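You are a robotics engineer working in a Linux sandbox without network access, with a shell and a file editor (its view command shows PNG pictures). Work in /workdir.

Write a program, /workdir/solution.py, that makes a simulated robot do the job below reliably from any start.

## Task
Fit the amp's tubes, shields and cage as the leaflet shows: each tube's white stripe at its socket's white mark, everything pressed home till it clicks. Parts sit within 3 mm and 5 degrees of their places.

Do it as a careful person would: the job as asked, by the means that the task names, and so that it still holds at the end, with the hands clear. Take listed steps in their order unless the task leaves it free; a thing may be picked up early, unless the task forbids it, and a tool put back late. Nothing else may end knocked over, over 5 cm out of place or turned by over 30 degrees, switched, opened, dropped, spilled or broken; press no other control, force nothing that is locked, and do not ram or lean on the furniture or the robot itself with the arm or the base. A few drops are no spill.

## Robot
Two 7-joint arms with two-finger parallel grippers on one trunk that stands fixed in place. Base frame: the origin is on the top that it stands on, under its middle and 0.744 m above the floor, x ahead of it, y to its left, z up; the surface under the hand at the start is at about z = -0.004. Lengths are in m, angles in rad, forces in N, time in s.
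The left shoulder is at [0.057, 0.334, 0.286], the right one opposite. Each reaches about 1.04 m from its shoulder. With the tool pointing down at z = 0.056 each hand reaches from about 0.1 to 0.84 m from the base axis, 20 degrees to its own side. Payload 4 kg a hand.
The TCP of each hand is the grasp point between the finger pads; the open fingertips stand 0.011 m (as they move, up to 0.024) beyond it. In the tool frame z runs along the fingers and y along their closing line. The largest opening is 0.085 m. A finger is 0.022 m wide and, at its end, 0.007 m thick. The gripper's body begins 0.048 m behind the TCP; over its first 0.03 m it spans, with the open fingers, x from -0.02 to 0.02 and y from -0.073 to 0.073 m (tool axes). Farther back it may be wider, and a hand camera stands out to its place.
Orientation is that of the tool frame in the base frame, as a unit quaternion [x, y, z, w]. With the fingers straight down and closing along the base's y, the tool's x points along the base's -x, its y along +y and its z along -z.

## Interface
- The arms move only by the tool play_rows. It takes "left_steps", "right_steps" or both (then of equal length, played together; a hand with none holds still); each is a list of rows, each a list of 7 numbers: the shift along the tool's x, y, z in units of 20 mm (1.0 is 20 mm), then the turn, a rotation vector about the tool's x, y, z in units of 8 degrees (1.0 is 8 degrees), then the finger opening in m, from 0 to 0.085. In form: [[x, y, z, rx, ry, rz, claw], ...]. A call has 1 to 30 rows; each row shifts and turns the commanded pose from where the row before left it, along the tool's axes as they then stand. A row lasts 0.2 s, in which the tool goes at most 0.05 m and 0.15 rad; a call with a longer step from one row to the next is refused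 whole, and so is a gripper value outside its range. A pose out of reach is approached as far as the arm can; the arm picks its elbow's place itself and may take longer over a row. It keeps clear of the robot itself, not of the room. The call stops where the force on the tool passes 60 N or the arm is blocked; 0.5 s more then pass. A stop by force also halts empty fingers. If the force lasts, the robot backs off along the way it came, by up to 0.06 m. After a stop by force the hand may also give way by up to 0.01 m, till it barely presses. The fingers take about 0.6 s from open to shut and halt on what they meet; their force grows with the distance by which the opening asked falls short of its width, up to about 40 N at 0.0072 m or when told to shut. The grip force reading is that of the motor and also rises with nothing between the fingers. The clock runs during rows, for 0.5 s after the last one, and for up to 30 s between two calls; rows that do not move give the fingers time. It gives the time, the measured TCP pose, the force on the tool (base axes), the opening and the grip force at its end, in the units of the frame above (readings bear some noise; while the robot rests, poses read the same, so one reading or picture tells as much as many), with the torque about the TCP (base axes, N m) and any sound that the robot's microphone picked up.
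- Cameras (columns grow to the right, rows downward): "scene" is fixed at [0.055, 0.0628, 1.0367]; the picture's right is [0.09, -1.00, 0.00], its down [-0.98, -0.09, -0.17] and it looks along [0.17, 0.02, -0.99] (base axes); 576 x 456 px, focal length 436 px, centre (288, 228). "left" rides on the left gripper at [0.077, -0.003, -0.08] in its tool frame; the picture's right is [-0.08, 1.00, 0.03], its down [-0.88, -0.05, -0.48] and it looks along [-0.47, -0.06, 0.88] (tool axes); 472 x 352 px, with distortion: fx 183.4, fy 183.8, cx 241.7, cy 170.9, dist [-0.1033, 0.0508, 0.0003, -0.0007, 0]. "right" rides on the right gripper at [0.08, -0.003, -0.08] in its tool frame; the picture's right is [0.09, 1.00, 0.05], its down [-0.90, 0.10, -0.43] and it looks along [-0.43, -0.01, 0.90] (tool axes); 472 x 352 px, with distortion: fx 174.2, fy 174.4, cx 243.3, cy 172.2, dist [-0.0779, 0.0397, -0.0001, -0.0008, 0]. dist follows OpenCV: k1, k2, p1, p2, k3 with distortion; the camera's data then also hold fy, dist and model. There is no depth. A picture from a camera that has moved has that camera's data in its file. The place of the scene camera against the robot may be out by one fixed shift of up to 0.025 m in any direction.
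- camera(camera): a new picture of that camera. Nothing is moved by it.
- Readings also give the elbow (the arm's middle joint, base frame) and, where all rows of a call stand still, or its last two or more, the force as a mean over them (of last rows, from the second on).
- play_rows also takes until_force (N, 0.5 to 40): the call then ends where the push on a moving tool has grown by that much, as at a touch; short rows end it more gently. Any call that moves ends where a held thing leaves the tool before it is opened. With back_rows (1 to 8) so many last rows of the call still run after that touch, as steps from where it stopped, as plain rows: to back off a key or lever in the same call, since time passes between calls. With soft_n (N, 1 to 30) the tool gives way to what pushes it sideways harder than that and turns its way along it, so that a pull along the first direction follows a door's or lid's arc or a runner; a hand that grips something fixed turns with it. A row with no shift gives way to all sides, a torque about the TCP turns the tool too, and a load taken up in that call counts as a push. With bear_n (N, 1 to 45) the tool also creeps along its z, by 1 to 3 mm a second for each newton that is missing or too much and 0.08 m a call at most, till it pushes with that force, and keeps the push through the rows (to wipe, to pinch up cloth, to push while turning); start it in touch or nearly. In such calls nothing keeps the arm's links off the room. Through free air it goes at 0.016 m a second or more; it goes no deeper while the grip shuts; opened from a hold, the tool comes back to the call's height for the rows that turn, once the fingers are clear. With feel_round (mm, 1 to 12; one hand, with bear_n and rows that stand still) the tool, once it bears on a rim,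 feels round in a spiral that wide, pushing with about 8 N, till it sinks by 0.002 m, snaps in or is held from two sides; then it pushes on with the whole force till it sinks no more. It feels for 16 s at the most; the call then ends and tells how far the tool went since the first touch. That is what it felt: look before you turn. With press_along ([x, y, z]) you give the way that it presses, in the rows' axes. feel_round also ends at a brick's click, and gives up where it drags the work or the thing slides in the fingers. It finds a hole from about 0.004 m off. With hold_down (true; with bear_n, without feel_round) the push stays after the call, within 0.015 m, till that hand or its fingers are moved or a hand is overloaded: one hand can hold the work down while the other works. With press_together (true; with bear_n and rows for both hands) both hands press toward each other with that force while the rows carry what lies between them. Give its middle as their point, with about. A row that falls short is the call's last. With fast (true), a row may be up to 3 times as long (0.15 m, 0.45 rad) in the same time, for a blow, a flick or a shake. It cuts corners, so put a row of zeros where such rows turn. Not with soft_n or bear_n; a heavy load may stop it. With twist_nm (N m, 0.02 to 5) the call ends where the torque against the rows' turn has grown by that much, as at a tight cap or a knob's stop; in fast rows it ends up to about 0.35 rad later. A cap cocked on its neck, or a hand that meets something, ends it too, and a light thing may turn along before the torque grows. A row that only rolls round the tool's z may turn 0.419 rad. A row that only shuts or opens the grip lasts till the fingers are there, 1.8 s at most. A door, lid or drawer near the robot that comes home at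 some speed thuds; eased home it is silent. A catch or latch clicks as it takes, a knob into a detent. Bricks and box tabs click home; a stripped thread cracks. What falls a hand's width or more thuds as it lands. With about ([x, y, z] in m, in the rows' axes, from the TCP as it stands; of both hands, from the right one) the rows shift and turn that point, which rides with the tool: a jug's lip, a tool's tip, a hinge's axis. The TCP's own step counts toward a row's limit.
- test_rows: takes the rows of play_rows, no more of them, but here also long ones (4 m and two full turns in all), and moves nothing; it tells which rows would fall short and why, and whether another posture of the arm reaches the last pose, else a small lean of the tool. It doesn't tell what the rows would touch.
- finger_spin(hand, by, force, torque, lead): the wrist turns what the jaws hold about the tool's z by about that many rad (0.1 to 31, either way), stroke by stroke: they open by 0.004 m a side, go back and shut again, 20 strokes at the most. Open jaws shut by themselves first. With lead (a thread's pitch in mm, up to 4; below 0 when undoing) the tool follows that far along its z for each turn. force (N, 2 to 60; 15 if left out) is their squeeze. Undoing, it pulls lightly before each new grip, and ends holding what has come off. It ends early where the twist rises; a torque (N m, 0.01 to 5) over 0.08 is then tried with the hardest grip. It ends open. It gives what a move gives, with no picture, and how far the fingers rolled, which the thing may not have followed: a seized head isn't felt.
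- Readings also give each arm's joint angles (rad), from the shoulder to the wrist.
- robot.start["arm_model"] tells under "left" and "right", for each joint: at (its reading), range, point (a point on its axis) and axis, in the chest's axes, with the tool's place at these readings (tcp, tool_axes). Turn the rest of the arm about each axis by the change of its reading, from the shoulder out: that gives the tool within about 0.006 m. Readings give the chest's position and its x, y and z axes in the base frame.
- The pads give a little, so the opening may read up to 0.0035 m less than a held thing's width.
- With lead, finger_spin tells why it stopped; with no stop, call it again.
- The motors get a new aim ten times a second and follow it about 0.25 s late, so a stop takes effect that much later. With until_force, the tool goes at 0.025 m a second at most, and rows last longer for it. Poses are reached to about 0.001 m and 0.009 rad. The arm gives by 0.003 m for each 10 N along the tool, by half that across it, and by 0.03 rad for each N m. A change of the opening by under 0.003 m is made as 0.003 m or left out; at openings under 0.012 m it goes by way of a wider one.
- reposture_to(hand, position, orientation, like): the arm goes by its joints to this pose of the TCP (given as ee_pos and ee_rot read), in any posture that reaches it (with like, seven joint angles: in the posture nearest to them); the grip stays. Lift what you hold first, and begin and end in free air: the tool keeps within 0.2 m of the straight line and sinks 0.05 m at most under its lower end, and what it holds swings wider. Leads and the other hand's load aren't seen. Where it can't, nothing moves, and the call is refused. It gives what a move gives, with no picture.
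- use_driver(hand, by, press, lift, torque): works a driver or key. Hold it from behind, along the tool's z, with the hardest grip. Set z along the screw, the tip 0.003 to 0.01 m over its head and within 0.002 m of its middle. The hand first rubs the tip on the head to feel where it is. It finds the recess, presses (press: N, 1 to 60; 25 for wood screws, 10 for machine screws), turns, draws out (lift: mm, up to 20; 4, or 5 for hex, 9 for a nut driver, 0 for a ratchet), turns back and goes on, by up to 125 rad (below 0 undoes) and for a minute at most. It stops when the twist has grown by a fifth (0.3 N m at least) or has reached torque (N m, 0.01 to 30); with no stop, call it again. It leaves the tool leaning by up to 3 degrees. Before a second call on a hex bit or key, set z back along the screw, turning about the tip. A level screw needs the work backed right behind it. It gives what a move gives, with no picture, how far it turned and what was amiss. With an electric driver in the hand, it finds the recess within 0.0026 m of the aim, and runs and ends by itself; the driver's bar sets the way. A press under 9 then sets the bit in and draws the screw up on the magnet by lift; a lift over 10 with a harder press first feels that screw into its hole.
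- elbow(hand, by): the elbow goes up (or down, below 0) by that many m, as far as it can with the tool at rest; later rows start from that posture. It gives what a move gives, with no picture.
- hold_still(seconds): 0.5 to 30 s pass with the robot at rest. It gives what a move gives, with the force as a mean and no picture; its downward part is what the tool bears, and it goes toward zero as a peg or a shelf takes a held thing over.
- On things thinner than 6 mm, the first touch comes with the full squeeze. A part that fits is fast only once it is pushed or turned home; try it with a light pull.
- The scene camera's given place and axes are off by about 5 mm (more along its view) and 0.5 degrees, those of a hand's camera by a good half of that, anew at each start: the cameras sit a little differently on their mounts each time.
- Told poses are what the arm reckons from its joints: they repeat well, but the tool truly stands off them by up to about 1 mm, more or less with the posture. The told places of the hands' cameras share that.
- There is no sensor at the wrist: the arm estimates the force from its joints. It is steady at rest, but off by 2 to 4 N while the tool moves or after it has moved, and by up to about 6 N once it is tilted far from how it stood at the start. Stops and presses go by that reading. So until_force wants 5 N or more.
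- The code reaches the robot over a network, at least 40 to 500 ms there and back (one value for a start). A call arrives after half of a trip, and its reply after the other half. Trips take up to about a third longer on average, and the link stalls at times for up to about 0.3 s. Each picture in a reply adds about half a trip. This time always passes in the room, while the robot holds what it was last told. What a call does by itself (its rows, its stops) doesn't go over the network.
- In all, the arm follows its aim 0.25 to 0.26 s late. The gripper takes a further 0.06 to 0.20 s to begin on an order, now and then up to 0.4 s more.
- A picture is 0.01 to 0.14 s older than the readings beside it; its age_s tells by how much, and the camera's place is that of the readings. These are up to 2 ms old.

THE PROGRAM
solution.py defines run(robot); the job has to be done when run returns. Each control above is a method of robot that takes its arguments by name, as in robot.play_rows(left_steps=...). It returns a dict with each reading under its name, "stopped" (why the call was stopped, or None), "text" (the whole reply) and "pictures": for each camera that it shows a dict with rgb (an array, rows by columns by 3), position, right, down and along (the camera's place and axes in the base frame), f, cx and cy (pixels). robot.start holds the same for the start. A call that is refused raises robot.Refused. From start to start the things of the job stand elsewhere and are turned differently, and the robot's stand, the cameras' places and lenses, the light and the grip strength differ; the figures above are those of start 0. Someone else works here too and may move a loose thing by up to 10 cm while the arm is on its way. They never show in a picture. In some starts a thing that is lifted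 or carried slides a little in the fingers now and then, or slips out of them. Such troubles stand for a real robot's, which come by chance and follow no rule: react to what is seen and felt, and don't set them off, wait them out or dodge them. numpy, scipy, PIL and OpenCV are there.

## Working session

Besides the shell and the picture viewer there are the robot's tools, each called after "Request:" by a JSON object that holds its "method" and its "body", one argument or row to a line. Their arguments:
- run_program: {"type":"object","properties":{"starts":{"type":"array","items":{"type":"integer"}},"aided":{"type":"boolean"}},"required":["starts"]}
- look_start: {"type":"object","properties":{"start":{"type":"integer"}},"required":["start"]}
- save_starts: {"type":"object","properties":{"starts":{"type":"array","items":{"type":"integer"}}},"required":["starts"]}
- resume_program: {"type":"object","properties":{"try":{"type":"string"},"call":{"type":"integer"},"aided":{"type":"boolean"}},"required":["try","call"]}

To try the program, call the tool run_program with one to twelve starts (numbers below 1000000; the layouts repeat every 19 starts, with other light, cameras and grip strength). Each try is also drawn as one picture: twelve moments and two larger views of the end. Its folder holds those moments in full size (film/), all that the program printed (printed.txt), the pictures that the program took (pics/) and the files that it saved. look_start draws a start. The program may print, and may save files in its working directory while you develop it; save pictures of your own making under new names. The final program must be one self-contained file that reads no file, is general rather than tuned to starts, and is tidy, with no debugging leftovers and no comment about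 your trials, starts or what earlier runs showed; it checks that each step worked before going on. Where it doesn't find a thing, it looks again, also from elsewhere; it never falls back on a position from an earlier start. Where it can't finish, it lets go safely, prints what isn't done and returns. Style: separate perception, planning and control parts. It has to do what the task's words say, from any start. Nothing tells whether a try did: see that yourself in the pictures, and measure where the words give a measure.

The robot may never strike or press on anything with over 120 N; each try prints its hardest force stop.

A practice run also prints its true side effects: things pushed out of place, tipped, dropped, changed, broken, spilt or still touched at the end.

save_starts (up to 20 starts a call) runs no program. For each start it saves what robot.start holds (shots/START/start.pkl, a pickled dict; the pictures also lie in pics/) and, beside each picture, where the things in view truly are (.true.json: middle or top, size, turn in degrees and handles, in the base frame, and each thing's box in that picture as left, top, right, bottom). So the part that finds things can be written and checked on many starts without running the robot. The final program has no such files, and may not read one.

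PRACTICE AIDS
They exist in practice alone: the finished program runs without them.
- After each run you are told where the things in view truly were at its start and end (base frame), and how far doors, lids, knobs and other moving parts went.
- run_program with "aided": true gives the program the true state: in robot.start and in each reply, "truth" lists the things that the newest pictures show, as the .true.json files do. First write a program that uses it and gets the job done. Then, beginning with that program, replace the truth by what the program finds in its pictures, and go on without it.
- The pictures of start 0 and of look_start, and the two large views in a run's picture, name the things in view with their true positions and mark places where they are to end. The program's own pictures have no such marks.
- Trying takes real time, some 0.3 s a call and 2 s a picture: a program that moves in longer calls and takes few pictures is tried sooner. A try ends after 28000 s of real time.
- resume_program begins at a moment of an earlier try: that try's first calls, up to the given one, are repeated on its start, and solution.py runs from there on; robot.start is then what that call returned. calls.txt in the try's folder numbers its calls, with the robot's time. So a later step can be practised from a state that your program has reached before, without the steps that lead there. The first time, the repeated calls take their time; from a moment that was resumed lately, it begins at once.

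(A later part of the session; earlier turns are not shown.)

Request:
{"method": "run_program", "body": {
  "starts": [82,83,84,85,86,87,88,89,90,91,92,93],
  "aided": false
}}

```text
start 82: the program ran to its end; ended at 2554 s after 1118 calls; force stops 0; side effects: none; picture: runs/038_start82/film.png
truly, at the start (base frame, m): preamp tube middle [0.136, 0.168, 0.014], turned -90.0 degrees; preamp tube middle [0.466, 0.253, 0.014], turned 57.0 degrees; power tube middle [0.388, 0.257, 0.015], turned 62.0 degrees; rectifier tube middle [0.277, 0.266, 0.015], turned -102.0 degrees; tube shield middle [0.189, -0.158, 0.018], turned 126.0 degrees; tube shield middle [0.042, -0.198, 0.018], turned 33.0 degrees; tube cage middle [0.373, -0.345, 0.026], turned 58.0 degrees; tube holder middle [0.345, 0.186, 0.01], turned -84.0 degrees; amp chassis middle [0.351, -0.03, 0.066], turned -86.0 degrees; leaflet middle [0.597, -0.017, 0.127], turned -86.0 degrees; black tone knob middle [0.434, 0.336, 0.007], turned -137.0 degrees; gold volume knob middle [0.331, 0.329, 0.007], turned -113.0 degrees; soapbar pickup middle [0.403, 0.437, 0.014], turned 49.0 degrees; black tone knob middle [0.215, 0.354, 0.007], turned -127.0 degrees; soapbar pickup middle [0.286, 0.455, 0.014], turned 29.0 degrees
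truly, at the end (base frame, m): preamp tube middle [0.313, 0.08, 0.103], turned -86.0 degrees; preamp tube middle [0.318, 0.014, 0.103], turned -86.0 degrees; power tube middle [0.325, -0.069, 0.112], turned -86.0 degrees; rectifier tube middle [0.329, -0.132, 0.116], turned -85.0 degrees; tube shield middle [0.313, 0.08, 0.105], turned -128.0 degrees; tube shield middle [0.318, 0.014, 0.105], turned -92.0 degrees; tube cage middle [0.327, -0.1, 0.12], turned -85.0 degrees; soapbar pickup middle [0.403, 0.437, 0.014], turned 49.0 degrees; soapbar pickup middle [0.286, 0.455, 0.014], turned 29.0 degrees; black tone knob middle [0.434, 0.336, 0.007], turned -137.0 degrees; gold volume knob middle [0.331, 0.329, 0.007], turned -113.0 degrees; black tone knob middle [0.215, 0.354, 0.007], turned -127.0 degrees; soapbar pickup middle [0.189, 0.423, 0.014], turned -59.0 degrees; tube holder middle [0.345, 0.186, 0.01], turned -84.0 degrees; gold volume knob middle [0.154, 0.348, 0.007], turned -60.0 degrees
Setback: the left arm was stopped: stopped (left hand): the held thing left the tool; the commanded pose is now the measured one.
The shield has slipped out of the left hand.
Setback: the shield has missed its seat.
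Setback: lifting the shield was stopped: stopped in row 6 (right hand): the held thing left the tool; the commanded pose is now the measured one.
The shield has slipped out of the right hand.
All parts have clicked home.

start 83: the program ran to its end; ended at 1876 s after 872 calls; force stops 0; side effects: none; picture: runs/038_start83/film.png
truly, at the start (base frame, m): preamp tube middle [0.232, 0.269, 0.006], turned -106.0 degrees; preamp tube middle [0.467, 0.296, 0.006], turned -100.0 degrees; power tube middle [0.307, 0.197, 0.048], turned -11.0 degrees; rectifier tube middle [0.364, 0.305, 0.007], turned 104.0 degrees; tube shield middle [0.144, -0.082, 0.01], turned 34.0 degrees; tube shield middle [0.109, -0.218, 0.01], turned 175.0 degrees; tube cage middle [0.335, -0.296, 0.018], turned 42.0 degrees; leaflet middle [0.6, -0.039, 0.13], turned -93.0 degrees; amp chassis middle [0.349, -0.024, 0.057], turned -93.0 degrees; tube holder middle [0.277, 0.201, 0.002], turned -97.0 degrees; gold volume knob middle [0.364, 0.356, -0.001], turned -93.0 degrees; black tone knob middle [0.475, 0.359, -0.001], turned -130.0 degrees; black tone knob middle [0.288, 0.339, -0.001], turned -122.0 degrees; soapbar pickup middle [0.447, 0.422, 0.004], turned -44.0 degrees; soapbar pickup middle [0.34, 0.434, 0.004], turned -5.0 degrees; gold volume knob middle [0.259, 0.389, -0.001], turned -139.0 degrees
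truly, at the end (base frame, m): preamp tube middle [0.324, 0.024, 0.093], turned -93.0 degrees; preamp tube middle [0.328, 0.089, 0.093], turned -93.0 degrees; power tube middle [0.319, -0.058, 0.103], turned -93.0 degrees; rectifier tube middle [0.315, -0.12, 0.106], turned -93.0 degrees; tube shield middle [0.328, 0.089, 0.096], turned -56.0 degrees; tube shield middle [0.324, 0.024, 0.096], turned 96.0 degrees; tube cage middle [0.317, -0.089, 0.111], turned -93.0 degrees; soapbar pickup middle [0.34, 0.434, 0.004], turned -5.0 degrees; soapbar pickup middle [0.447, 0.422, 0.004], turned -44.0 degrees; gold volume knob middle [0.364, 0.356, -0.001], turned -93.0 degrees; black tone knob middle [0.475, 0.359, -0.001], turned -130.0 degrees; black tone knob middle [0.288, 0.339, -0.001], turned -122.0 degrees; gold volume knob middle [0.259, 0.389, -0.001], turned -139.0 degrees; soapbar pickup middle [0.24, 0.449, 0.004], turned -54.0 degrees; tube holder middle [0.277, 0.201, 0.002], turned -97.0 degrees
Setback: the shield is not where it was expected.
Setback: the right hand can't get at the shield.
All parts have clicked home.

start 84: the program ran to its end; ended at 1648 s after 812 calls; force stops 0; side effects: none; picture: runs/038_start84/film.png
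truly, at the start (base frame, m): preamp tube middle [0.189, 0.246, 0.011], turned 155.0 degrees; preamp tube middle [0.474, 0.264, 0.011], turned -50.0 degrees; power tube middle [0.304, 0.248, 0.05], turned -11.0 degrees; rectifier tube middle [0.36, 0.249, 0.053], turned 55.0 degrees; tube shield middle [0.183, -0.176, 0.015], turned -117.0 degrees; tube shield middle [0.207, -0.265, 0.015], turned -161.0 degrees; tube cage middle [0.44, -0.325, 0.023], turned 175.0 degrees; amp chassis middle [0.361, 0.02, 0.058], turned -101.0 degrees; leaflet middle [0.602, 0.021, 0.132], turned -88.0 degrees; tube holder middle [0.332, 0.249, 0.008], turned -88.0 degrees; gold volume knob middle [0.332, 0.36, 0.006], turned -77.0 degrees; black tone knob middle [0.446, 0.387, 0.006], turned -45.0 degrees; black tone knob middle [0.257, 0.351, 0.006], turned -105.0 degrees
truly, at the end (base frame, m): preamp tube middle [0.344, 0.067, 0.091], turned -101.0 degrees; power tube middle [0.33, -0.007, 0.099], turned -98.0 degrees; rectifier tube middle [0.319, -0.061, 0.102], turned -102.0 degrees; tube shield middle [0.356, 0.124, 0.093], turned -132.0 degrees; tube shield middle [0.344, 0.067, 0.093], turned 19.0 degrees; tube cage middle [0.324, -0.034, 0.106], turned -101.0 degrees; tube holder middle [0.332, 0.249, 0.008], turned -88.0 degrees; soapbar pickup middle [0.205, 0.482, 0.012], turned 45.0 degrees
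All parts have clicked home.

start 85: the program ran to its end; ended at 2179 s after 902 calls; force stops 0; side effects: none; picture: runs/038_start85/film.png
truly, at the start (base frame, m): preamp tube middle [0.245, 0.243, 0.012], turned -5.0 degrees; preamp tube middle [0.487, 0.264, 0.012], turned -129.0 degrees; power tube middle [0.387, 0.293, 0.013], turned 66.0 degrees; rectifier tube middle [0.306, 0.19, 0.014], turned 130.0 degrees; tube shield middle [0.16, -0.181, 0.017], turned -105.0 degrees; tube shield middle [0.275, -0.209, 0.017], turned 98.0 degrees; tube cage middle [0.407, -0.286, 0.024], turned 164.0 degrees; amp chassis middle [0.37, 0.003, 0.062], turned -96.0 degrees; leaflet middle [0.617, -0.014, 0.126], turned -96.0 degrees; tube holder middle [0.383, 0.241, 0.009], turned -103.0 degrees; gold volume knob middle [0.413, 0.368, 0.005], turned -105.0 degrees; black tone knob middle [0.492, 0.322, 0.005], turned -117.0 degrees; black tone knob middle [0.349, 0.398, 0.005], turned -106.0 degrees
truly, at the end (base frame, m): power tube middle [0.338, -0.028, 0.106], turned -97.0 degrees; rectifier tube middle [0.331, -0.087, 0.11], turned -97.0 degrees; tube shield middle [0.347, 0.052, 0.1], turned -37.0 degrees; tube shield middle [0.354, 0.114, 0.1], turned -37.0 degrees; tube cage middle [0.334, -0.057, 0.114], turned 84.0 degrees; soapbar pickup middle [0.41, 0.467, 0.012], turned 2.0 degrees; black tone knob middle [0.349, 0.398, 0.005], turned -106.0 degrees; gold volume knob middle [0.413, 0.368, 0.005], turned -105.0 degrees; soapbar pickup middle [0.509, 0.445, 0.012], turned -4.0 degrees; black tone knob middle [0.492, 0.322, 0.005], turned -117.0 degrees; tube holder middle [0.401, 0.237, 0.009], turned -112.0 degrees
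All parts have clicked home.

start 86: the program ran to its end; ended at 1923 s after 960 calls; force stops 0; side effects: none; picture: runs/038_start86/film.png
truly, at the start (base frame, m): preamp tube middle [0.103, 0.192, 0.009], turned 156.0 degrees; preamp tube middle [0.381, 0.174, 0.009], turned -110.0 degrees; power tube middle [0.269, 0.292, 0.01], turned 84.0 degrees; rectifier tube middle [0.189, 0.255, 0.01], turned 103.0 degrees; tube shield middle [0.185, -0.2, 0.013], turned -115.0 degrees; tube shield middle [0.205, -0.339, 0.013], turned -7.0 degrees; tube cage middle [0.344, -0.279, 0.02], turned 166.0 degrees; leaflet middle [0.534, -0.057, 0.127], turned -85.0 degrees; black tone knob middle [0.384, 0.374, 0.002], turned -99.0 degrees; gold volume knob middle [0.291, 0.338, 0.002], turned -126.0 degrees; amp chassis middle [0.312, -0.006, 0.058], turned -88.0 degrees; tube holder middle [0.241, 0.222, 0.005], turned -73.0 degrees; soapbar pickup middle [0.396, 0.467, 0.007], turned -37.0 degrees; black tone knob middle [0.243, 0.363, 0.002], turned -65.0 degrees; soapbar pickup middle [0.27, 0.456, 0.007], turned 13.0 degrees
truly, at the end (base frame, m): preamp tube middle [0.283, 0.038, 0.093], turned -89.0 degrees; power tube middle [0.285, -0.041, 0.102], turned -89.0 degrees; rectifier tube middle [0.287, -0.1, 0.105], turned -88.0 degrees; tube shield middle [0.281, 0.101, 0.095], turned -29.0 degrees; tube shield middle [0.283, 0.038, 0.095], turned 152.0 degrees; tube cage middle [0.286, -0.071, 0.109], turned -89.0 degrees; soapbar pickup middle [0.396, 0.467, 0.007], turned -37.0 degrees; black tone knob middle [0.384, 0.374, 0.002], turned -99.0 degrees; soapbar pickup middle [0.27, 0.456, 0.007], turned 13.0 degrees;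 gold volume knob middle [0.291, 0.338, 0.002], turned -126.0 degrees; black tone knob middle [0.243, 0.363, 0.002], turned -65.0 degrees; gold volume knob middle [0.174, 0.382, 0.002], turned -101.0 degrees; soapbar pickup middle [0.172, 0.491, 0.007], turned -1.0 degrees; tube holder middle [0.243, 0.221, 0.005], turned -53.0 degrees
Setback: the cage did not click home.
All parts have clicked home.

start 87: the program ran to its end; ended at 2143 s after 837 calls; force stops 0; side effects: none; picture: runs/038_start87/film.png
truly, at the start (base frame, m): preamp tube middle [0.274, 0.303, 0.009], turned 53.0 degrees; preamp tube middle [0.484, 0.276, 0.009], turned 161.0 degrees; power tube middle [0.377, 0.326, 0.01], turned -129.0 degrees; rectifier tube middle [0.314, 0.19, 0.011], turned -95.0 degrees; tube shield middle [0.216, -0.136, 0.034], turned -70.0 degrees; tube shield middle [0.214, -0.263, 0.014], turned -4.0 degrees; tube cage middle [0.443, -0.293, 0.022], turned 79.0 degrees; amp chassis middle [0.363, 0.005, 0.061], turned -88.0 degrees; leaflet middle [0.614, 0.014, 0.132], turned -88.0 degrees; tube holder middle [0.342, 0.24, 0.006], turned -88.0 degrees; black tone knob middle [0.3, 0.348, 0.002], turned -128.0 degrees; black tone knob middle [0.403, 0.387, 0.002], turned -88.0 degrees; gold volume knob middle [0.341, 0.385, 0.002], turned -88.0 degrees; soapbar pickup middle [0.402, 0.465, 0.008], turned 48.0 degrees; soapbar pickup middle [0.308, 0.459, 0.008], turned 32.0 degrees; gold volume knob middle [0.174, 0.345, 0.002], turned -90.0 degrees
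truly, at the end (base frame, m): preamp tube middle [0.33, 0.117, 0.098], turned -88.0 degrees; preamp tube middle [0.333, 0.051, 0.098], turned -87.0 degrees; power tube middle [0.336, -0.032, 0.107], turned -88.0 degrees; rectifier tube middle [0.338, -0.095, 0.111], turned -88.0 degrees; tube shield middle [0.33, 0.117, 0.1], turned 141.0 degrees; tube shield middle [0.333, 0.051, 0.1], turned 152.0 degrees; tube cage middle [0.337, -0.064, 0.115], turned 92.0 degrees; soapbar pickup middle [0.402, 0.465, 0.008], turned 48.0 degrees; black tone knob middle [0.403, 0.387, 0.002], turned -88.0 degrees; gold volume knob middle [0.341, 0.385, 0.002], turned -88.0 degrees; soapbar pickup middle [0.308, 0.459, 0.008], turned 32.0 degrees; black tone knob middle [0.3, 0.348, 0.002], turned -128.0 degrees; tube holder middle [0.329, 0.251, 0.006], turned -108.0 degrees; soapbar pickup middle [0.207, 0.467, 0.008], turned -13.0 degrees; gold volume knob middle [0.174, 0.345, 0.002], turned -90.0 degrees
All parts have clicked home.

start 88: the program ran to its end; ended at 2427 s after 1063 calls; force stops 0; side effects: none; picture: runs/038_start88/film.png
truly, at the start (base frame, m): preamp tube middle [0.166, 0.244, 0.008], turned -140.0 degrees; preamp tube middle [0.398, 0.309, 0.008], turned -108.0 degrees; power tube middle [0.328, 0.274, 0.048], turned -8.0 degrees; rectifier tube middle [0.279, 0.364, 0.01], turned 104.0 degrees; tube shield middle [0.094, -0.102, 0.012], turned 132.0 degrees; tube shield middle [0.185, -0.181, 0.012], turned -143.0 degrees; tube cage middle [0.379, -0.181, 0.02], turned 1.0 degrees; amp chassis middle [0.342, 0.047, 0.057], turned -85.0 degrees; leaflet middle [0.579, -0.015, 0.128], turned -88.0 degrees; gold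 volume knob middle [0.348, 0.397, 0.002], turned -56.0 degrees; black tone knob middle [0.376, 0.454, 0.002], turned -75.0 degrees; tube holder middle [0.299, 0.277, 0.004], turned -98.0 degrees; soapbar pickup middle [0.34, 0.538, 0.007], turned 23.0 degrees; black tone knob middle [0.23, 0.412, 0.002], turned -78.0 degrees; soapbar pickup middle [0.261, 0.51, 0.007], turned -6.0 degrees
truly, at the end (base frame, m): preamp tube middle [0.312, 0.088, 0.091], turned -86.0 degrees; power tube middle [0.318, 0.01, 0.1], turned -86.0 degrees; rectifier tube middle [0.323, -0.048, 0.103], turned -85.0 degrees; tube shield middle [0.312, 0.088, 0.093], turned -176.0 degrees; tube shield middle [0.307, 0.149, 0.093], turned 4.0 degrees; tube cage middle [0.32, -0.019, 0.107], turned 94.0 degrees; gold volume knob middle [0.348, 0.397, 0.002], turned -56.0 degrees; black tone knob middle [0.376, 0.454, 0.002], turned -75.0 degrees; soapbar pickup middle [0.34, 0.538, 0.007], turned 23.0 degrees; tube holder middle [0.299, 0.277, 0.004], turned -98.0 degrees; soapbar pickup middle [0.261, 0.51, 0.007], turned -6.0 degrees; black tone knob middle [0.23, 0.412, 0.002], turned -78.0 degrees; soapbar pickup middle [0.179, 0.542, 0.007], turned 7.0 degrees
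Setback: the preamp tube is not where it was expected.
Setback: the cage does not go onto its seat.
All parts have clicked home.

start 89: the program ran to its end; ended at 2267 s after 1092 calls; force stops 0; side effects: none; picture: runs/038_start89/film.png
truly, at the start (base frame, m): preamp tube middle [0.136, 0.209, 0.008], turned -59.0 degrees; preamp tube middle [0.273, 0.403, 0.008], turned -123.0 degrees; power tube middle [0.218, 0.322, 0.05], turned -46.0 degrees; rectifier tube middle [0.28, 0.325, 0.054], turned -3.0 degrees; tube shield middle [0.149, -0.026, 0.012], turned -42.0 degrees; tube shield middle [0.095, -0.165, 0.012], turned 96.0 degrees; tube cage middle [0.584, -0.117, 0.02], turned 80.0 degrees; amp chassis middle [0.336, 0.096, 0.06], turned -85.0 degrees; leaflet middle [0.548, 0.245, 0.119], turned -87.0 degrees; black tone knob middle [0.369, 0.414, 0.0], turned -99.0 degrees; tube holder middle [0.249, 0.324, 0.004], turned -88.0 degrees; gold volume knob middle [0.307, 0.463, 0.0], turned -110.0 degrees; soapbar pickup middle [0.37, 0.522, 0.005], turned 13.0 degrees
truly, at the end (base frame, m): preamp tube middle [0.298, 0.206, 0.097], turned -88.0 degrees; preamp tube middle [0.303, 0.141, 0.097], turned -84.0 degrees; power tube middle [0.31, 0.057, 0.106], turned -84.0 degrees; rectifier tube middle [0.315, -0.006, 0.11], turned -86.0 degrees; tube shield middle [0.298, 0.206, 0.099], turned 125.0 degrees; tube shield middle [0.303, 0.141, 0.099], turned 29.0 degrees; tube cage middle [0.312, 0.026, 0.114], turned 95.0 degrees; black tone knob middle [0.369, 0.414, 0.0], turned -99.0 degrees; leaflet middle [0.548, 0.245, 0.119], turned -87.0 degrees; gold volume knob middle [0.307, 0.463, 0.0], turned -110.0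 degrees; soapbar pickup middle [0.37, 0.522, 0.005], turned 13.0 degrees; tube holder middle [0.249, 0.324, 0.004], turned -88.0 degrees; black tone knob middle [0.223, 0.453, 0.0], turned -102.0 degrees; soapbar pickup middle [0.253, 0.543, 0.005], turned 65.0 degrees; gold volume knob middle [0.177, 0.429, 0.0], turned -128.0 degrees; patch plug middle [0.197, -0.555, -0.001], turned -85.0 degrees
Setback: the left arm was stopped: stopped (left hand): the held thing left the tool; the commanded pose is now the measured one.
The shield has slipped out of the left hand.
Setback: the right arm was stopped: stopped (right hand): the held thing left the tool; the commanded pose is now the measured one.
The cage has slipped out of the right hand.
Setback: the right arm was stopped: stopped (right hand): the held thing left the tool; the commanded pose is now the measured one.
The cage has slipped out of the right hand.
All parts have clicked home.

start 90: the program ran to its end; ended at 1778 s after 819 calls; force stops 0; side effects: none; picture: runs/038_start90/film.png
truly, at the start (base frame, m): preamp tube middle [0.129, 0.151, 0.011], turned -43.0 degrees; preamp tube middle [0.453, 0.248, 0.011], turned -99.0 degrees; power tube middle [0.29, 0.185, 0.051], turned 60.0 degrees; rectifier tube middle [0.231, 0.239, 0.013], turned 70.0 degrees; tube shield middle [0.158, -0.162, 0.015], turned 68.0 degrees; tube shield middle [0.226, -0.339, 0.015], turned -150.0 degrees; tube cage middle [0.463, -0.326, 0.023], turned 93.0 degrees; leaflet middle [0.594, 0.025, 0.121], turned -88.0 degrees; amp chassis middle [0.369, -0.048, 0.059], turned -86.0 degrees; tube holder middle [0.267, 0.167, 0.008], turned -53.0 degrees; black tone knob middle [0.39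, 0.305, 0.006], turned -47.0 degrees; gold volume knob middle [0.339, 0.349, 0.006], turned -103.0 degrees; black tone knob middle [0.276, 0.342, 0.006], turned -97.0 degrees; soapbar pickup middle [0.398, 0.427, 0.011], turned 26.0 degrees; soapbar pickup middle [0.309, 0.436, 0.011], turned 3.0 degrees
truly, at the end (base frame, m): preamp tube middle [0.339, -0.007, 0.093], turned -87.0 degrees; preamp tube middle [0.335, 0.053, 0.093], turned -85.0 degrees; power tube middle [0.345, -0.084, 0.102], turned -87.0 degrees; rectifier tube middle [0.349, -0.141, 0.105], turned -86.0 degrees; tube shield middle [0.479, 0.428, 0.015], turned 79.0 degrees; tube shield middle [0.226, -0.339, 0.015], turned -150.0 degrees; tube cage middle [0.463, -0.326, 0.023], turned 93.0 degrees; soapbar pickup middle [0.398, 0.427, 0.011], turned 26.0 degrees; soapbar pickup middle [0.309, 0.436, 0.011], turned 3.0 degrees; gold volume knob middle [0.339, 0.349, 0.006], turned -103.0 degrees; black tone knob middle [0.39, 0.305, 0.006], turned -47.0 degrees; black tone knob middle [0.276, 0.342, 0.006], turned -97.0 degrees; soapbar pickup middle [0.185, 0.433, 0.011], turned -22.0 degrees; gold volume knob middle [0.164, 0.337, 0.006], turned -64.0 degrees; tube holder middle [0.267, 0.167, 0.008], turned -53.0 degrees
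Setback: the rectifier is not where it was expected.
Setback: the rectifier has swung round in the fingers.
Setback: the left hand was stopped as it turned: stopped in row 4 (left hand): the held thing left the tool; the commanded pose is now the measured one.
The shield has slipped out of the left hand.
Setback: the shield has swung round in the fingers.
Setback: the hands find no place to meet.
Setback: the hands find no place to meet.
Setback: the hands find no place to meet.
Setback: the hands find no place to meet.
Setback: there is no room to put the shield down.
Setback: the hands find no place to meet.
Setback: the hands find no place to meet.
Setback: there is no room to put the shield down.
Setback: the hands find no place to meet.
Setback: the hands find no place to meet.
Setback: there is no room to put the shield down.
Setback: the hands find no place to meet.
Setback: the hands find no place to meet.
Setback: there is no room to put the shield down.
Setback: there is no room to put the shield down.
Setback: there is no room to put the shield down.
Setback: there is no room to put the shield down.
Setback: there is no room to put the shield down.
Setback: the left arm was stopped: stopped (left hand): the held thing left the tool; the commanded pose is now the measured one.
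The shield has slipped out of the left hand.
Not fitted: shield, shield, cage

start 91: the program ran to its end; ended at 3276 s after 1556 calls; force stops 0; side effects: none; picture: runs/038_start91/film.png
truly, at the start (base frame, m): preamp tube middle [0.188, 0.222, 0.01], turned -106.0 degrees; preamp tube middle [0.455, 0.217, 0.01], turned 165.0 degrees; power tube middle [0.316, 0.271, 0.011], turned -92.0 degrees; rectifier tube middle [0.233, 0.303, 0.052], turned 61.0 degrees; tube shield middle [0.315, -0.197, 0.014], turned -19.0 degrees; tube shield middle [0.189, -0.223, 0.014], turned 108.0 degrees; tube cage middle [0.456, -0.269, 0.021], turned 16.0 degrees; amp chassis middle [0.344, 0.036, 0.058], turned -86.0 degrees; leaflet middle [0.595, 0.054, 0.137], turned -86.0 degrees; black tone knob middle [0.401, 0.392, 0.004], turned -85.0 degrees; gold volume knob middle [0.322, 0.416, 0.004], turned -113.0 degrees; tube holder middle [0.261, 0.309, 0.007], turned -79.0 degrees; soapbar pickup middle [0.371, 0.485, 0.01], turned -12.0 degrees; black tone knob middle [0.239, 0.39, 0.004], turned -39.0 degrees
truly, at the end (base frame, m): preamp tube middle [0.315, 0.077, 0.091], turned -88.0 degrees; power tube middle [0.32, 0.001, 0.099], turned -86.0 degrees; rectifier tube middle [0.324, -0.056, 0.103], turned -86.0 degrees; tube shield middle [0.311, 0.137, 0.093], turned -49.0 degrees; tube shield middle [0.315, 0.077, 0.093], turned 161.0 degrees; tube cage middle [0.322, -0.027, 0.107], turned -85.0 degrees; black tone knob middle [0.401, 0.392, 0.004], turned -85.0 degrees; soapbar pickup middle [0.371, 0.485, 0.01], turned -12.0 degrees; gold volume knob middle [0.322, 0.416, 0.004], turned -113.0 degrees; soapbar pickup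 middle [0.28, 0.517, 0.01], turned -17.0 degrees; black tone knob middle [0.239, 0.39, 0.004], turned -39.0 degrees; tube holder middle [0.261, 0.309, 0.007], turned -69.0 degrees
Setback: the fingertips missed their place at the preamp tube.
Setback: the left arm was stopped: stopped (left hand): the held thing left the tool; the commanded pose is now the measured one.
The shield has slipped out of the left hand.
Setback: lifting the shield was stopped: stopped in row 6 (left hand): the held thing left the tool; the commanded pose is now the measured one.
The shield has slipped out of the left hand.
Setback: the right arm was stopped: stopped (right hand): the held thing left the tool; the commanded pose is now the measured one.
The shield has slipped out of the right hand.
Setback: the right arm was stopped: stopped (right hand): the held thing left the tool; the commanded pose is now the measured one.
The shield has slipped out of the right hand.
Setback: lifting the shield was stopped: stopped in row 5 (right hand): the held thing left the tool; the commanded pose is now the measured one.
The shield has slipped out of the right hand.
Setback: lifting the shield was stopped: stopped in row 6 (right hand): the held thing left the tool; the commanded pose is now the measured one.
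The shield has slipped out of the right hand.
Setback: the left hand was stopped as it turned: stopped in row 5 (left hand): the held thing left the tool; the commanded pose is now the measured one.
The shield has slipped out of the left hand.
All parts have clicked home.

start 92: the program ran to its end; ended at 2633 s after 1220 calls; force stops 0; side effects: none; picture: runs/038_start92/film.png
truly, at the start (base frame, m): preamp tube middle [0.294, 0.407, 0.006], turned -78.0 degrees; preamp tube middle [0.517, 0.408, 0.006], turned -33.0 degrees; power tube middle [0.368, 0.41, 0.007], turned 110.0 degrees; rectifier tube middle [0.341, 0.325, 0.047], turned 144.0 degrees; tube shield middle [0.108, 0.038, 0.01], turned -157.0 degrees; tube shield middle [0.134, -0.155, 0.01], turned 29.0 degrees; tube cage middle [0.37, -0.133, 0.017], turned -28.0 degrees; gold volume knob middle [0.379, 0.488, 0.0], turned -66.0 degrees; black tone knob middle [0.448, 0.424, 0.0], turned -70.0 degrees; soapbar pickup middle [0.453, 0.587, 0.006], turned 4.0 degrees; soapbar pickup middle [0.364, 0.601, 0.006], turned 22.0 degrees; black tone knob middle [0.283, 0.518, 0.0], turned -123.0 degrees; amp chassis middle [0.369, 0.098, 0.053], turned -90.0 degrees; tube holder middle [0.369, 0.326, 0.003], turned -88.0 degrees; leaflet middle [0.58, 0.051, 0.125], turned -91.0 degrees; soapbar pickup middle [0.263, 0.601, 0.006], turned 21.0 degrees
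truly, at the end (base frame, m): preamp tube middle [0.343, 0.14, 0.086], turned -91.0 degrees; preamp tube middle [0.344, 0.2, 0.086], turned -89.0 degrees; power tube middle [0.343, 0.065, 0.094], turned -90.0 degrees; rectifier tube middle [0.343, 0.009, 0.097], turned -91.0 degrees; tube shield middle [0.343, 0.14, 0.088], turned 96.0 degrees; tube shield middle [0.344, 0.2, 0.088], turned 0.0 degrees; tube cage middle [0.343, 0.037, 0.101], turned -90.0 degrees; tube holder middle [0.369, 0.326, 0.003], turned -88.0 degrees; black tone knob middle [0.448, 0.424, 0.0], turned -70.0 degrees; gold volume knob middle [0.379, 0.488, 0.0], turned -66.0 degrees; black tone knob middle [0.283, 0.518, 0.0], turned -123.0 degrees; soapbar pickup middle [0.453, 0.587, 0.006], turned 4.0 degrees; soapbar pickup middle [0.364, 0.601, 0.006], turned 22.0 degrees; gold volume knob middle [0.197, 0.488, 0.0], turned -137.0 degrees; soapbar pickup middle [0.263, 0.601, 0.006], turned 21.0 degrees; patch plug middle [0.175, -0.539, -0.001], turned -90.0 degrees
Setback: the power tube is not where it was expected.
Setback: the right hand was stopped as it turned: stopped in row 5 (right hand): the held thing left the tool; the commanded pose is now the measured one.
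The shield has slipped out of the right hand.
Setback: the shield is not where it was expected.
Setback: the right arm was stopped: stopped (right hand): the held thing left the tool; the commanded pose is now the measured one.
The cage has slipped out of the right hand.
All parts have clicked home.

start 93: the program ran to its end; ended at 2273 s after 1009 calls; force stops 0; side effects: none; picture: runs/038_start93/film.png
truly, at the start (base frame, m): preamp tube middle [0.153, 0.159, 0.008], turned 134.0 degrees; preamp tube middle [0.451, 0.182, 0.008], turned -13.0 degrees; power tube middle [0.309, 0.275, 0.009], turned -102.0 degrees; rectifier tube middle [0.248, 0.164, 0.009], turned -95.0 degrees; tube shield middle [0.177, -0.12, 0.012], turned 67.0 degrees; tube shield middle [0.051, -0.204, 0.012], turned 68.0 degrees; tube cage middle [0.3, -0.335, 0.019], turned 148.0 degrees; leaflet middle [0.577, -0.008, 0.129], turned -88.0 degrees; amp chassis middle [0.344, -0.023, 0.056], turned -95.0 degrees; tube holder middle [0.306, 0.218, 0.004], turned -88.0 degrees; black tone knob middle [0.361, 0.35, 0.002], turned -82.0 degrees; black tone knob middle [0.262, 0.329, 0.002], turned -113.0 degrees; gold volume knob middle [0.314, 0.389, 0.002], turned -132.0 degrees; soapbar pickup middle [0.399, 0.448, 0.008], turned 17.0 degrees; gold volume knob middle [0.196, 0.34, 0.002], turned -73.0 degrees
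truly, at the end (base frame, m): preamp tube middle [0.321, 0.023, 0.09], turned -95.0 degrees; power tube middle [0.314, -0.054, 0.099], turned -96.0 degrees; rectifier tube middle [0.31, -0.112, 0.102], turned -95.0 degrees; tube shield middle [0.325, 0.084, 0.092], turned -21.0 degrees; tube shield middle [0.321, 0.023, 0.092], turned 98.0 degrees; tube cage middle [0.312, -0.083, 0.107], turned -95.0 degrees; soapbar pickup middle [0.399, 0.448, 0.008], turned 17.0 degrees; black tone knob middle [0.361, 0.35, 0.002], turned -82.0 degrees; gold volume knob middle [0.314, 0.389, 0.002], turned -132.0 degrees; soapbar pickup middle [0.275, 0.472, 0.008], turned 3.0 degrees; black tone knob middle [0.262, 0.329, 0.002], turned -113.0 degrees; tube holder middle [0.298, 0.235, 0.004], turned -88.0 degrees; gold volume knob middle [0.196, 0.34, 0.002], turned -73.0 degrees; soapbar pickup middle [0.185, 0.475, 0.008], turned -42.0 degrees
Setback: the left arm was stopped: stopped (left hand): the held thing left the tool; the commanded pose is now the measured one.
The shield has slipped out of the left hand.
Setback: there is no clear route for the right arm.
All parts have clicked home.
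```

```bash
cd /workdir; cat dev/seq.py dev/pics.py dev/t_re.py; ls runs/038_start90 | head; ls runs/038_start90/pics | tail -40
```

```text
import sys,itertools
L=[l.split() for l in open(f'/workdir/runs/{sys.argv[1]}/calls.txt')]
a,b=(int(sys.argv[2]),int(sys.argv[3])) if len(sys.argv)>2 else (0,10**9)
L=[l for l in L if a<=int(l[0])<=b]
s=''
for l in L:
    if int(l[0])%20==0: s+=f' [{l[0]}:{float(l[1]):.0f}]'
    s+={'reposture_to':'r','camera':'C','play_rows':'p'}[l[3]]
print(s)
import sys
exec(open('/workdir/dev/util.py').read())
w=int(sys.argv[1]); ims=[]
for spec in sys.argv[2:]:
    run,a,b=spec.split(':'); P=pic_of(run)
    ims+=[label(cv2.resize(cv2.imread(f)[:,:,::-1],(w,w*352//472),interpolation=cv2.INTER_AREA)*1.4,f'{run[-2:]} c{c} {f[-9]}') for c,f in P.items() if int(a)<=c<=int(b)]
save('a',tile(ims,1900//w)); print(len(ims))
exec(open('/workdir/dev/util.py').read())
def rebuild(run):
    n=num(run+'/'); body=Body(_R(n)); P=pic_of(run)
    def view(c):
        v=load(P[c]); v.mount=body.mounts[v.camera]; tool=v.told@inverse(body.cameras[v.camera]); v.tools={v.camera:tool}
        v.blockers=place_balls(tool,hand_balls(OPEN,body.cameras[v.camera][:3,3]))[0]; return v
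    cs=sorted(P); V=[view(c) for c in cs[:17]]
    amp=spot_amp(V[0]); amp=calibrate(V[5:17],amp,body.mounts)
    return Bench(amp,find_leaflet(V[:5],amp)),lambda a,b:[view(c) for c in cs if a<=c<b]
def seat(B,k):
    while len(B.seated)<k: B.seated.append(B.next_seat())
calls.txt
film
film.png
pics
printed.txt
solution.py
751_right.json
751_right.png
754_right.json
754_right.png
757_right.json
757_right.png
762_right.json
762_right.png
765_right.json
765_right.png
768_right.json
768_right.png
771_right.json
771_right.png
774_right.json
774_right.png
784_left.json
784_left.png
787_left.json
787_left.png
788_right.json
788_right.png
791_left.json
791_left.png
792_right.json
792_right.png
808_left.json
808_left.png
810_right.json
810_right.png
812_right.json
812_right.png
814_right.json
814_right.png
816_right.json
816_right.png
818_right.json
818_right.png
820_right.json
820_right.png
```

View /workdir/runs/038_start90/film.png

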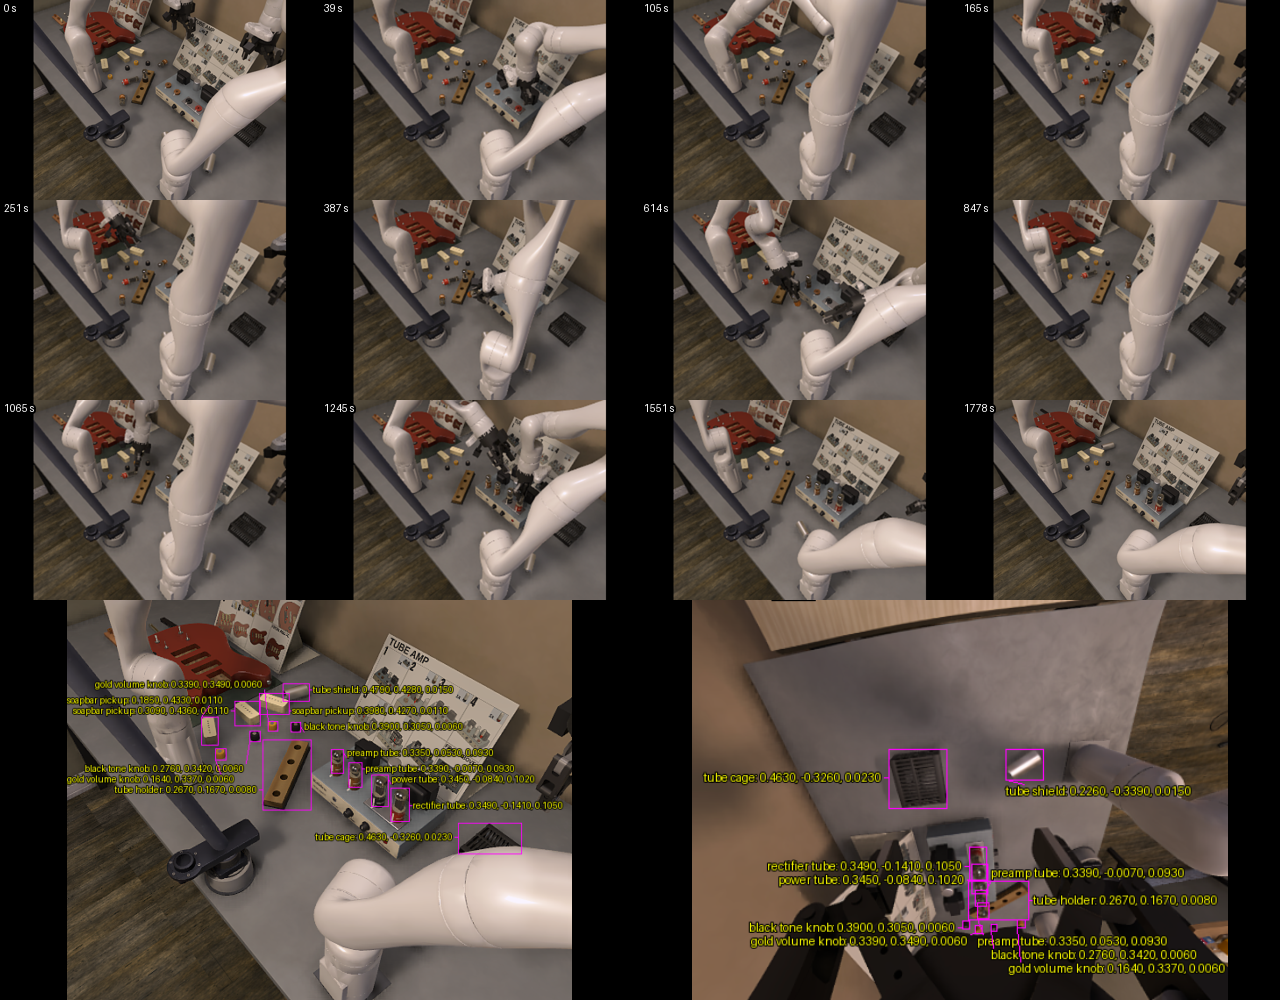

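```bash
cd /workdir && python3 dev/seq.py 038_start90 640 830; python3 dev/pics.py 470 038_start90:755:822
```

```text
 [640:1434]CrCrCrCrrCrCrCrCrrCr [660:1465]CrCrCrrCrCrrCrrCrrrC [680:1505]rCrrrCrrCrrrCrrCrrCr [700:1532]rCrrrCrrCrrCrrCprCpp [720:1592]pppprrrCrrCCrrCCpppp [740:1638]ppprprrrrrCpCpCpCpCr [760:1684]CpCprppppppppppppppp [780:1714]pppppppppppppppppppp [800:1744]pppppppppppprrprpppp
4
```

View /workdir/v/a.png

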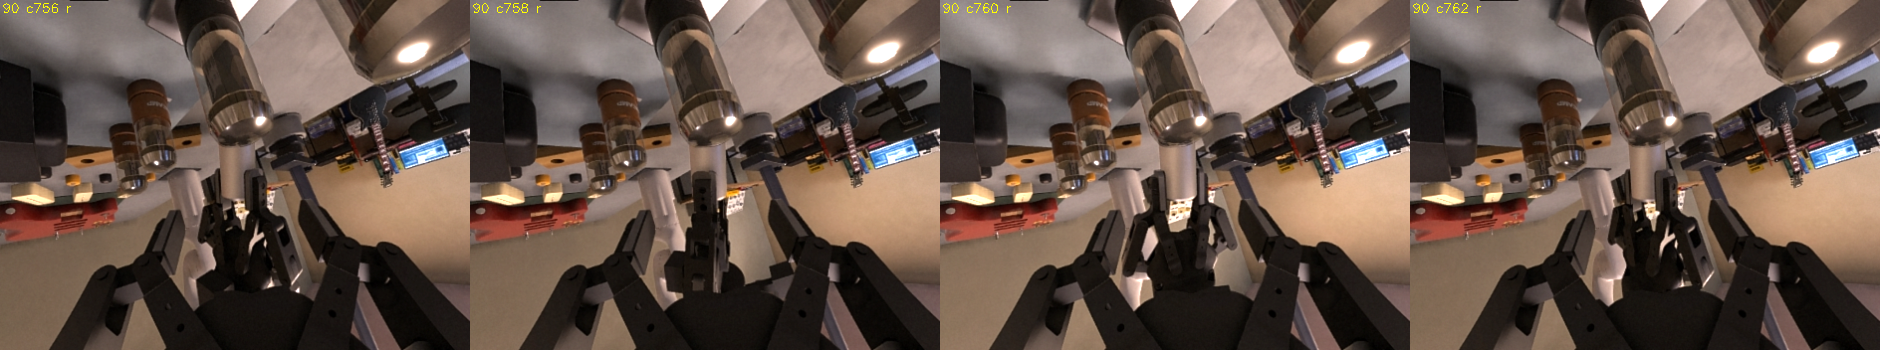

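Request:
{"method": "save_starts", "body": {
  "starts": [83,86,88,90,92,93]
}}

```text
shots/83: start.pkl, pics/000_scene.true.json, pics/000_right.true.json, pics/000_left.true.json
shots/86: start.pkl, pics/000_scene.true.json, pics/000_right.true.json, pics/000_left.true.json
shots/88: start.pkl, pics/000_scene.true.json, pics/000_right.true.json, pics/000_left.true.json
shots/90: start.pkl, pics/000_scene.true.json, pics/000_right.true.json, pics/000_left.true.json
shots/92: start.pkl, pics/000_scene.true.json, pics/000_right.true.json, pics/000_left.true.json
shots/93: start.pkl, pics/000_scene.true.json, pics/000_right.true.json, pics/000_left.true.json
```

```bash
cd /workdir && cat src/g_held.py; sed -n 745,766p runs/038_start90/calls.txt | cut -c1-200; cat runs/038_start90/pics/820_right.json
```

```text
# ======================================================================================
# Perception: parts in a hand, and the tubes' stripes
# ======================================================================================

PADS = EZ * 0.014
SEEN_HELD = 0.26


def between_pads(way):
    """The freedoms of a thing that slides and swings between the pads."""
    return [slide(EX * way), slide(EZ * way), pivot(PADS, EY * 0.16)]


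def fit_held(part, views):
    """A held part fitted to views, all in the tool frame."""
    freedoms = between_pads(0.008) + [slide(EY * 0.0015), pivot(PADS, EX * 0.04)]
    if part.kind is CAGE or abs(part.axis[2]) < 0.9:
        freedoms.append(pivot(PADS, EZ * 0.04))
    return fit_part(part, freedoms, views, (), (1.0, 0.4, 0.15))


def find_held(part, views):
    """The same for a part that may have swung round between the pads by any angle."""
    def fresh():
        return [copy(view) for view in views]

    near = fit_held(part, fresh())
    DEBUG["held"] = near.score, 0  # DEV
    if near.score < 0.42:
        guesses = [part.moved(pose(EZ * out) @ expm(pivot(PADS, EY * angle)))
                   for angle in angles_to(360, 12) for out in (0, 0.008)]
        swung = sorted((fit_part(guess, between_pads(0.012), fresh(), (), (1.0, 0.5)) for guess in guesses),
                       key=lambda guess: -guess.score)
        far = max((fit_held(guess, fresh()) for guess in swung[:5]), key=lambda guess: guess.score)
        DEBUG["held"] = near.score, far.score  # DEV
        part = far if far.score > max(near.score, 0.31) + 0.12 else part
    return fit_held(part, views)


def slid_by(part, before, after):
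    """How far a part held by its top has slid out between two views of that hand's own camera.

    The light on it changes as the hand turns, so only the directions of its edges are compared.
    """
    def edge_directions(view, reach):
        sheet = sheet_at(pose(carry(part.frame, EZ * (part.length - 0.022)), axes_from(EX, EZ)),
                         (reach, 0.8 * part.radius), step)
        along, across = np.gradient(np.log(blur(sample(view.tone, before.project(sheet)).mean(-1), 1.2) + 0.1))
        rise = along + 1j * across
        doubled = rise ** 2 / (np.abs(rise) ** 2 + 0.02 ** 2)
        return np.float32(np.dstack([doubled.real, doubled.imag]))

    step, most = 0.0004, 0.012
    match = cv2.matchTemplate(edge_directions(after, 0.036 + most), edge_directions(before, 0.036), cv2.TM_CCORR_NORMED)
    DEBUG["slid"] = match.ravel()  # DEV
    return step * match.argmax() - most


def steadied(part, view):
    """A view of a held part, moved along with the part if that had slid elsewhere at the time."""
    view = copy(view)
    view.drift = 0.0
    stayed = fit_part(part, [slide(0.0005 * way) for way in (EX, EY)], [view])
    slid = fit_part(part, between_pads(0.006) + [slide(EY * 0.0005)], [view], (), (1.0, 0.4, 0.15))
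    if slid.score > stayed.score + 0.1:
        view.told = part.frame @ inverse(slid.frame) @ view.told
    return view


def centred(tube, view):
    """The tube, shifted across a view so that it lies midway between the flanks of its base."""
    across = unit(np.cross(EZ, carry(inverse(tube.frame), view.eye)))
    shifts = np.arange(-30, 31) * 0.0001
    flanks = []
    for side in (-1, 1):
        places = grid(np.linspace(PINS + 0.0025, BASE_TOP - 0.0025, 9), side * (tube.kind.radius + 0.0003) + shifts)
        tone = sample(view.tone, view.project(tube.point(places @ [EZ, across]))).reshape(9, -1, 3)
        rise = np.median(np.linalg.norm(ndimage.gaussian_filter1d(tone, 3, axis=1, order=1), axis=-1), axis=0)
        peak = np.argmax(rise * np.exp(-0.5 * (shifts / 0.0018) ** 2))
        mass = (np.maximum(rise - 0.4 * rise[peak], 0) + 1e-9) * (np.abs(shifts - shifts[peak]) < 0.0012)
        flanks.append(np.average(shifts, weights=mass))
    DEBUG["flanks"] = flanks  # DEV
    trust = 1 / (1 + ((flanks[1] - flanks[0]) / 0.0016) ** 4)
    return replace(tube, frame=tube.frame @ pose(tube.scale * trust * np.mean(flanks) * across))


def stripe_middle(white, near, radius):
    """The degree midway between the stripe's edges in a profile round a base, and how well their distance suits."""
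    rise, edges = ndimage.gaussian_filter1d(white, 2, order=1, mode="wrap"), []
    for side in (-1, 1):
        degrees = near + 9 * side + np.arange(-8, 9)
        steepness = -side * rise[degrees % 360]
        peak = 1 + steepness[1:-1].argmax()
        edges.append(degrees[peak] + summit(*steepness[peak - 1:peak + 2]))
    return np.mean(edges), 1 / (1 + ((np.radians(edges[1] - edges[0]) * radius - STRIPE_WIDTH) / 0.0007) ** 4)


def stripe_angle(tube, views, solids=()):
    """The angle about the tube's axis from its -x to the white stripe; None if it isn't seen.

    A highlight on the base looks like the stripe but moves with the viewpoint, so each spot counts
    with the lesser of what its two best views show.
    """
    angles, radius = angles_to(360, 1), tube.kind.radius + 0.001
    places = grid(angles, (0.0145, 0.016, 0.026, 0.0275, 0.029, 0.0305))
    local = (radius * heading(places[:, 0]) + places[:, 1:] * EZ).reshape(360, -1, 3)
    facing, whites = [], []
    for view in views:
        points = centred(tube, view).point(local)
        whites.append(np.median(sample(view.tone, view.project(points)).min(-1), axis=1))
        toward = unit(carry(inverse(tube.frame), view.eye) * [1, 1, 0])
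        facing.append(np.where(view.sees(points, solids).all(1), heading(angles) @ toward, 0))
    level = np.log(ndimage.uniform_filter1d(whites, 7, mode="wrap") + 0.1)
    ridges = ndimage.uniform_filter1d(level, 9, mode="wrap") - np.maximum(np.roll(level, 17, 1), np.roll(level, -17, 1))
    order = np.argsort(facing, axis=0)[-2:]
    facing, ridges = (np.take_along_axis(np.array(values), order, 0) for values in (facing, ridges))
    evidence = np.where(facing.min(0) > 0.35, ridges.min(0), 0)
    peak = evidence.argmax()
    DEBUG["stripe"] = evidence[peak], np.roll(evidence, -peak)[20:-20].max()  # DEV
    if evidence[peak] < 0.15:
        return None
    middles, trust = np.array([stripe_middle(whites[k], peak, radius) for k in order[:, peak]]).T
    DEBUG["stripes"] = middles - 180, facing[:, peak], trust, order[:, peak]  # DEV
    return np.radians(np.average(middles, weights=trust * facing[:, peak] ** 6) - 180)


def off_flats(tube):
    """The angle about a held tube's axis from the nearest flats of its glass to the pads.

    The glass is faceted, with an edge under the stripe. Gripped near edges, it may roll onto flats at any time.
    """
    return np.arctan2(tube.frame[1, 1], tube.frame[1, 0]) % FACET - FACET / 2
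745 1651.1 s reposture_to
746 1655.8 s reposture_to
747 1657.5 s reposture_to
748 1659.6 s reposture_to
749 1671.8 s reposture_to
750 1671.9 s camera
751 1672.8 s play_rows
752 1672.9 s camera
753 1674.5 s play_rows
754 1674.6 s camera
755 1676.2 s play_rows
756 1676.3 s camera
757 1678.0 s play_rows
758 1678.1 s camera
759 1683.8 s reposture_to
760 1683.9 s camera
761 1685.5 s play_rows
762 1685.6 s camera
763 1687.9 s play_rows
764 1691.2 s reposture_to
765 1692.2 s play_rows
766 1693.2 s play_rows
{"position": [0.4054, -0.1176, 0.1714], "right": [-0.5957, -0.7511, 0.2846], "down": [0.0411, 0.3254, 0.9447], "along": [-0.8022, 0.5744, -0.163], "f": 175.9, "cx": 237.1, "cy": 183.5, "fy": 175.6, "dist": [-0.1008, 0.022, -0.0003, 0.0019, 0], "model": "radial", "age_s": 0.107}
```

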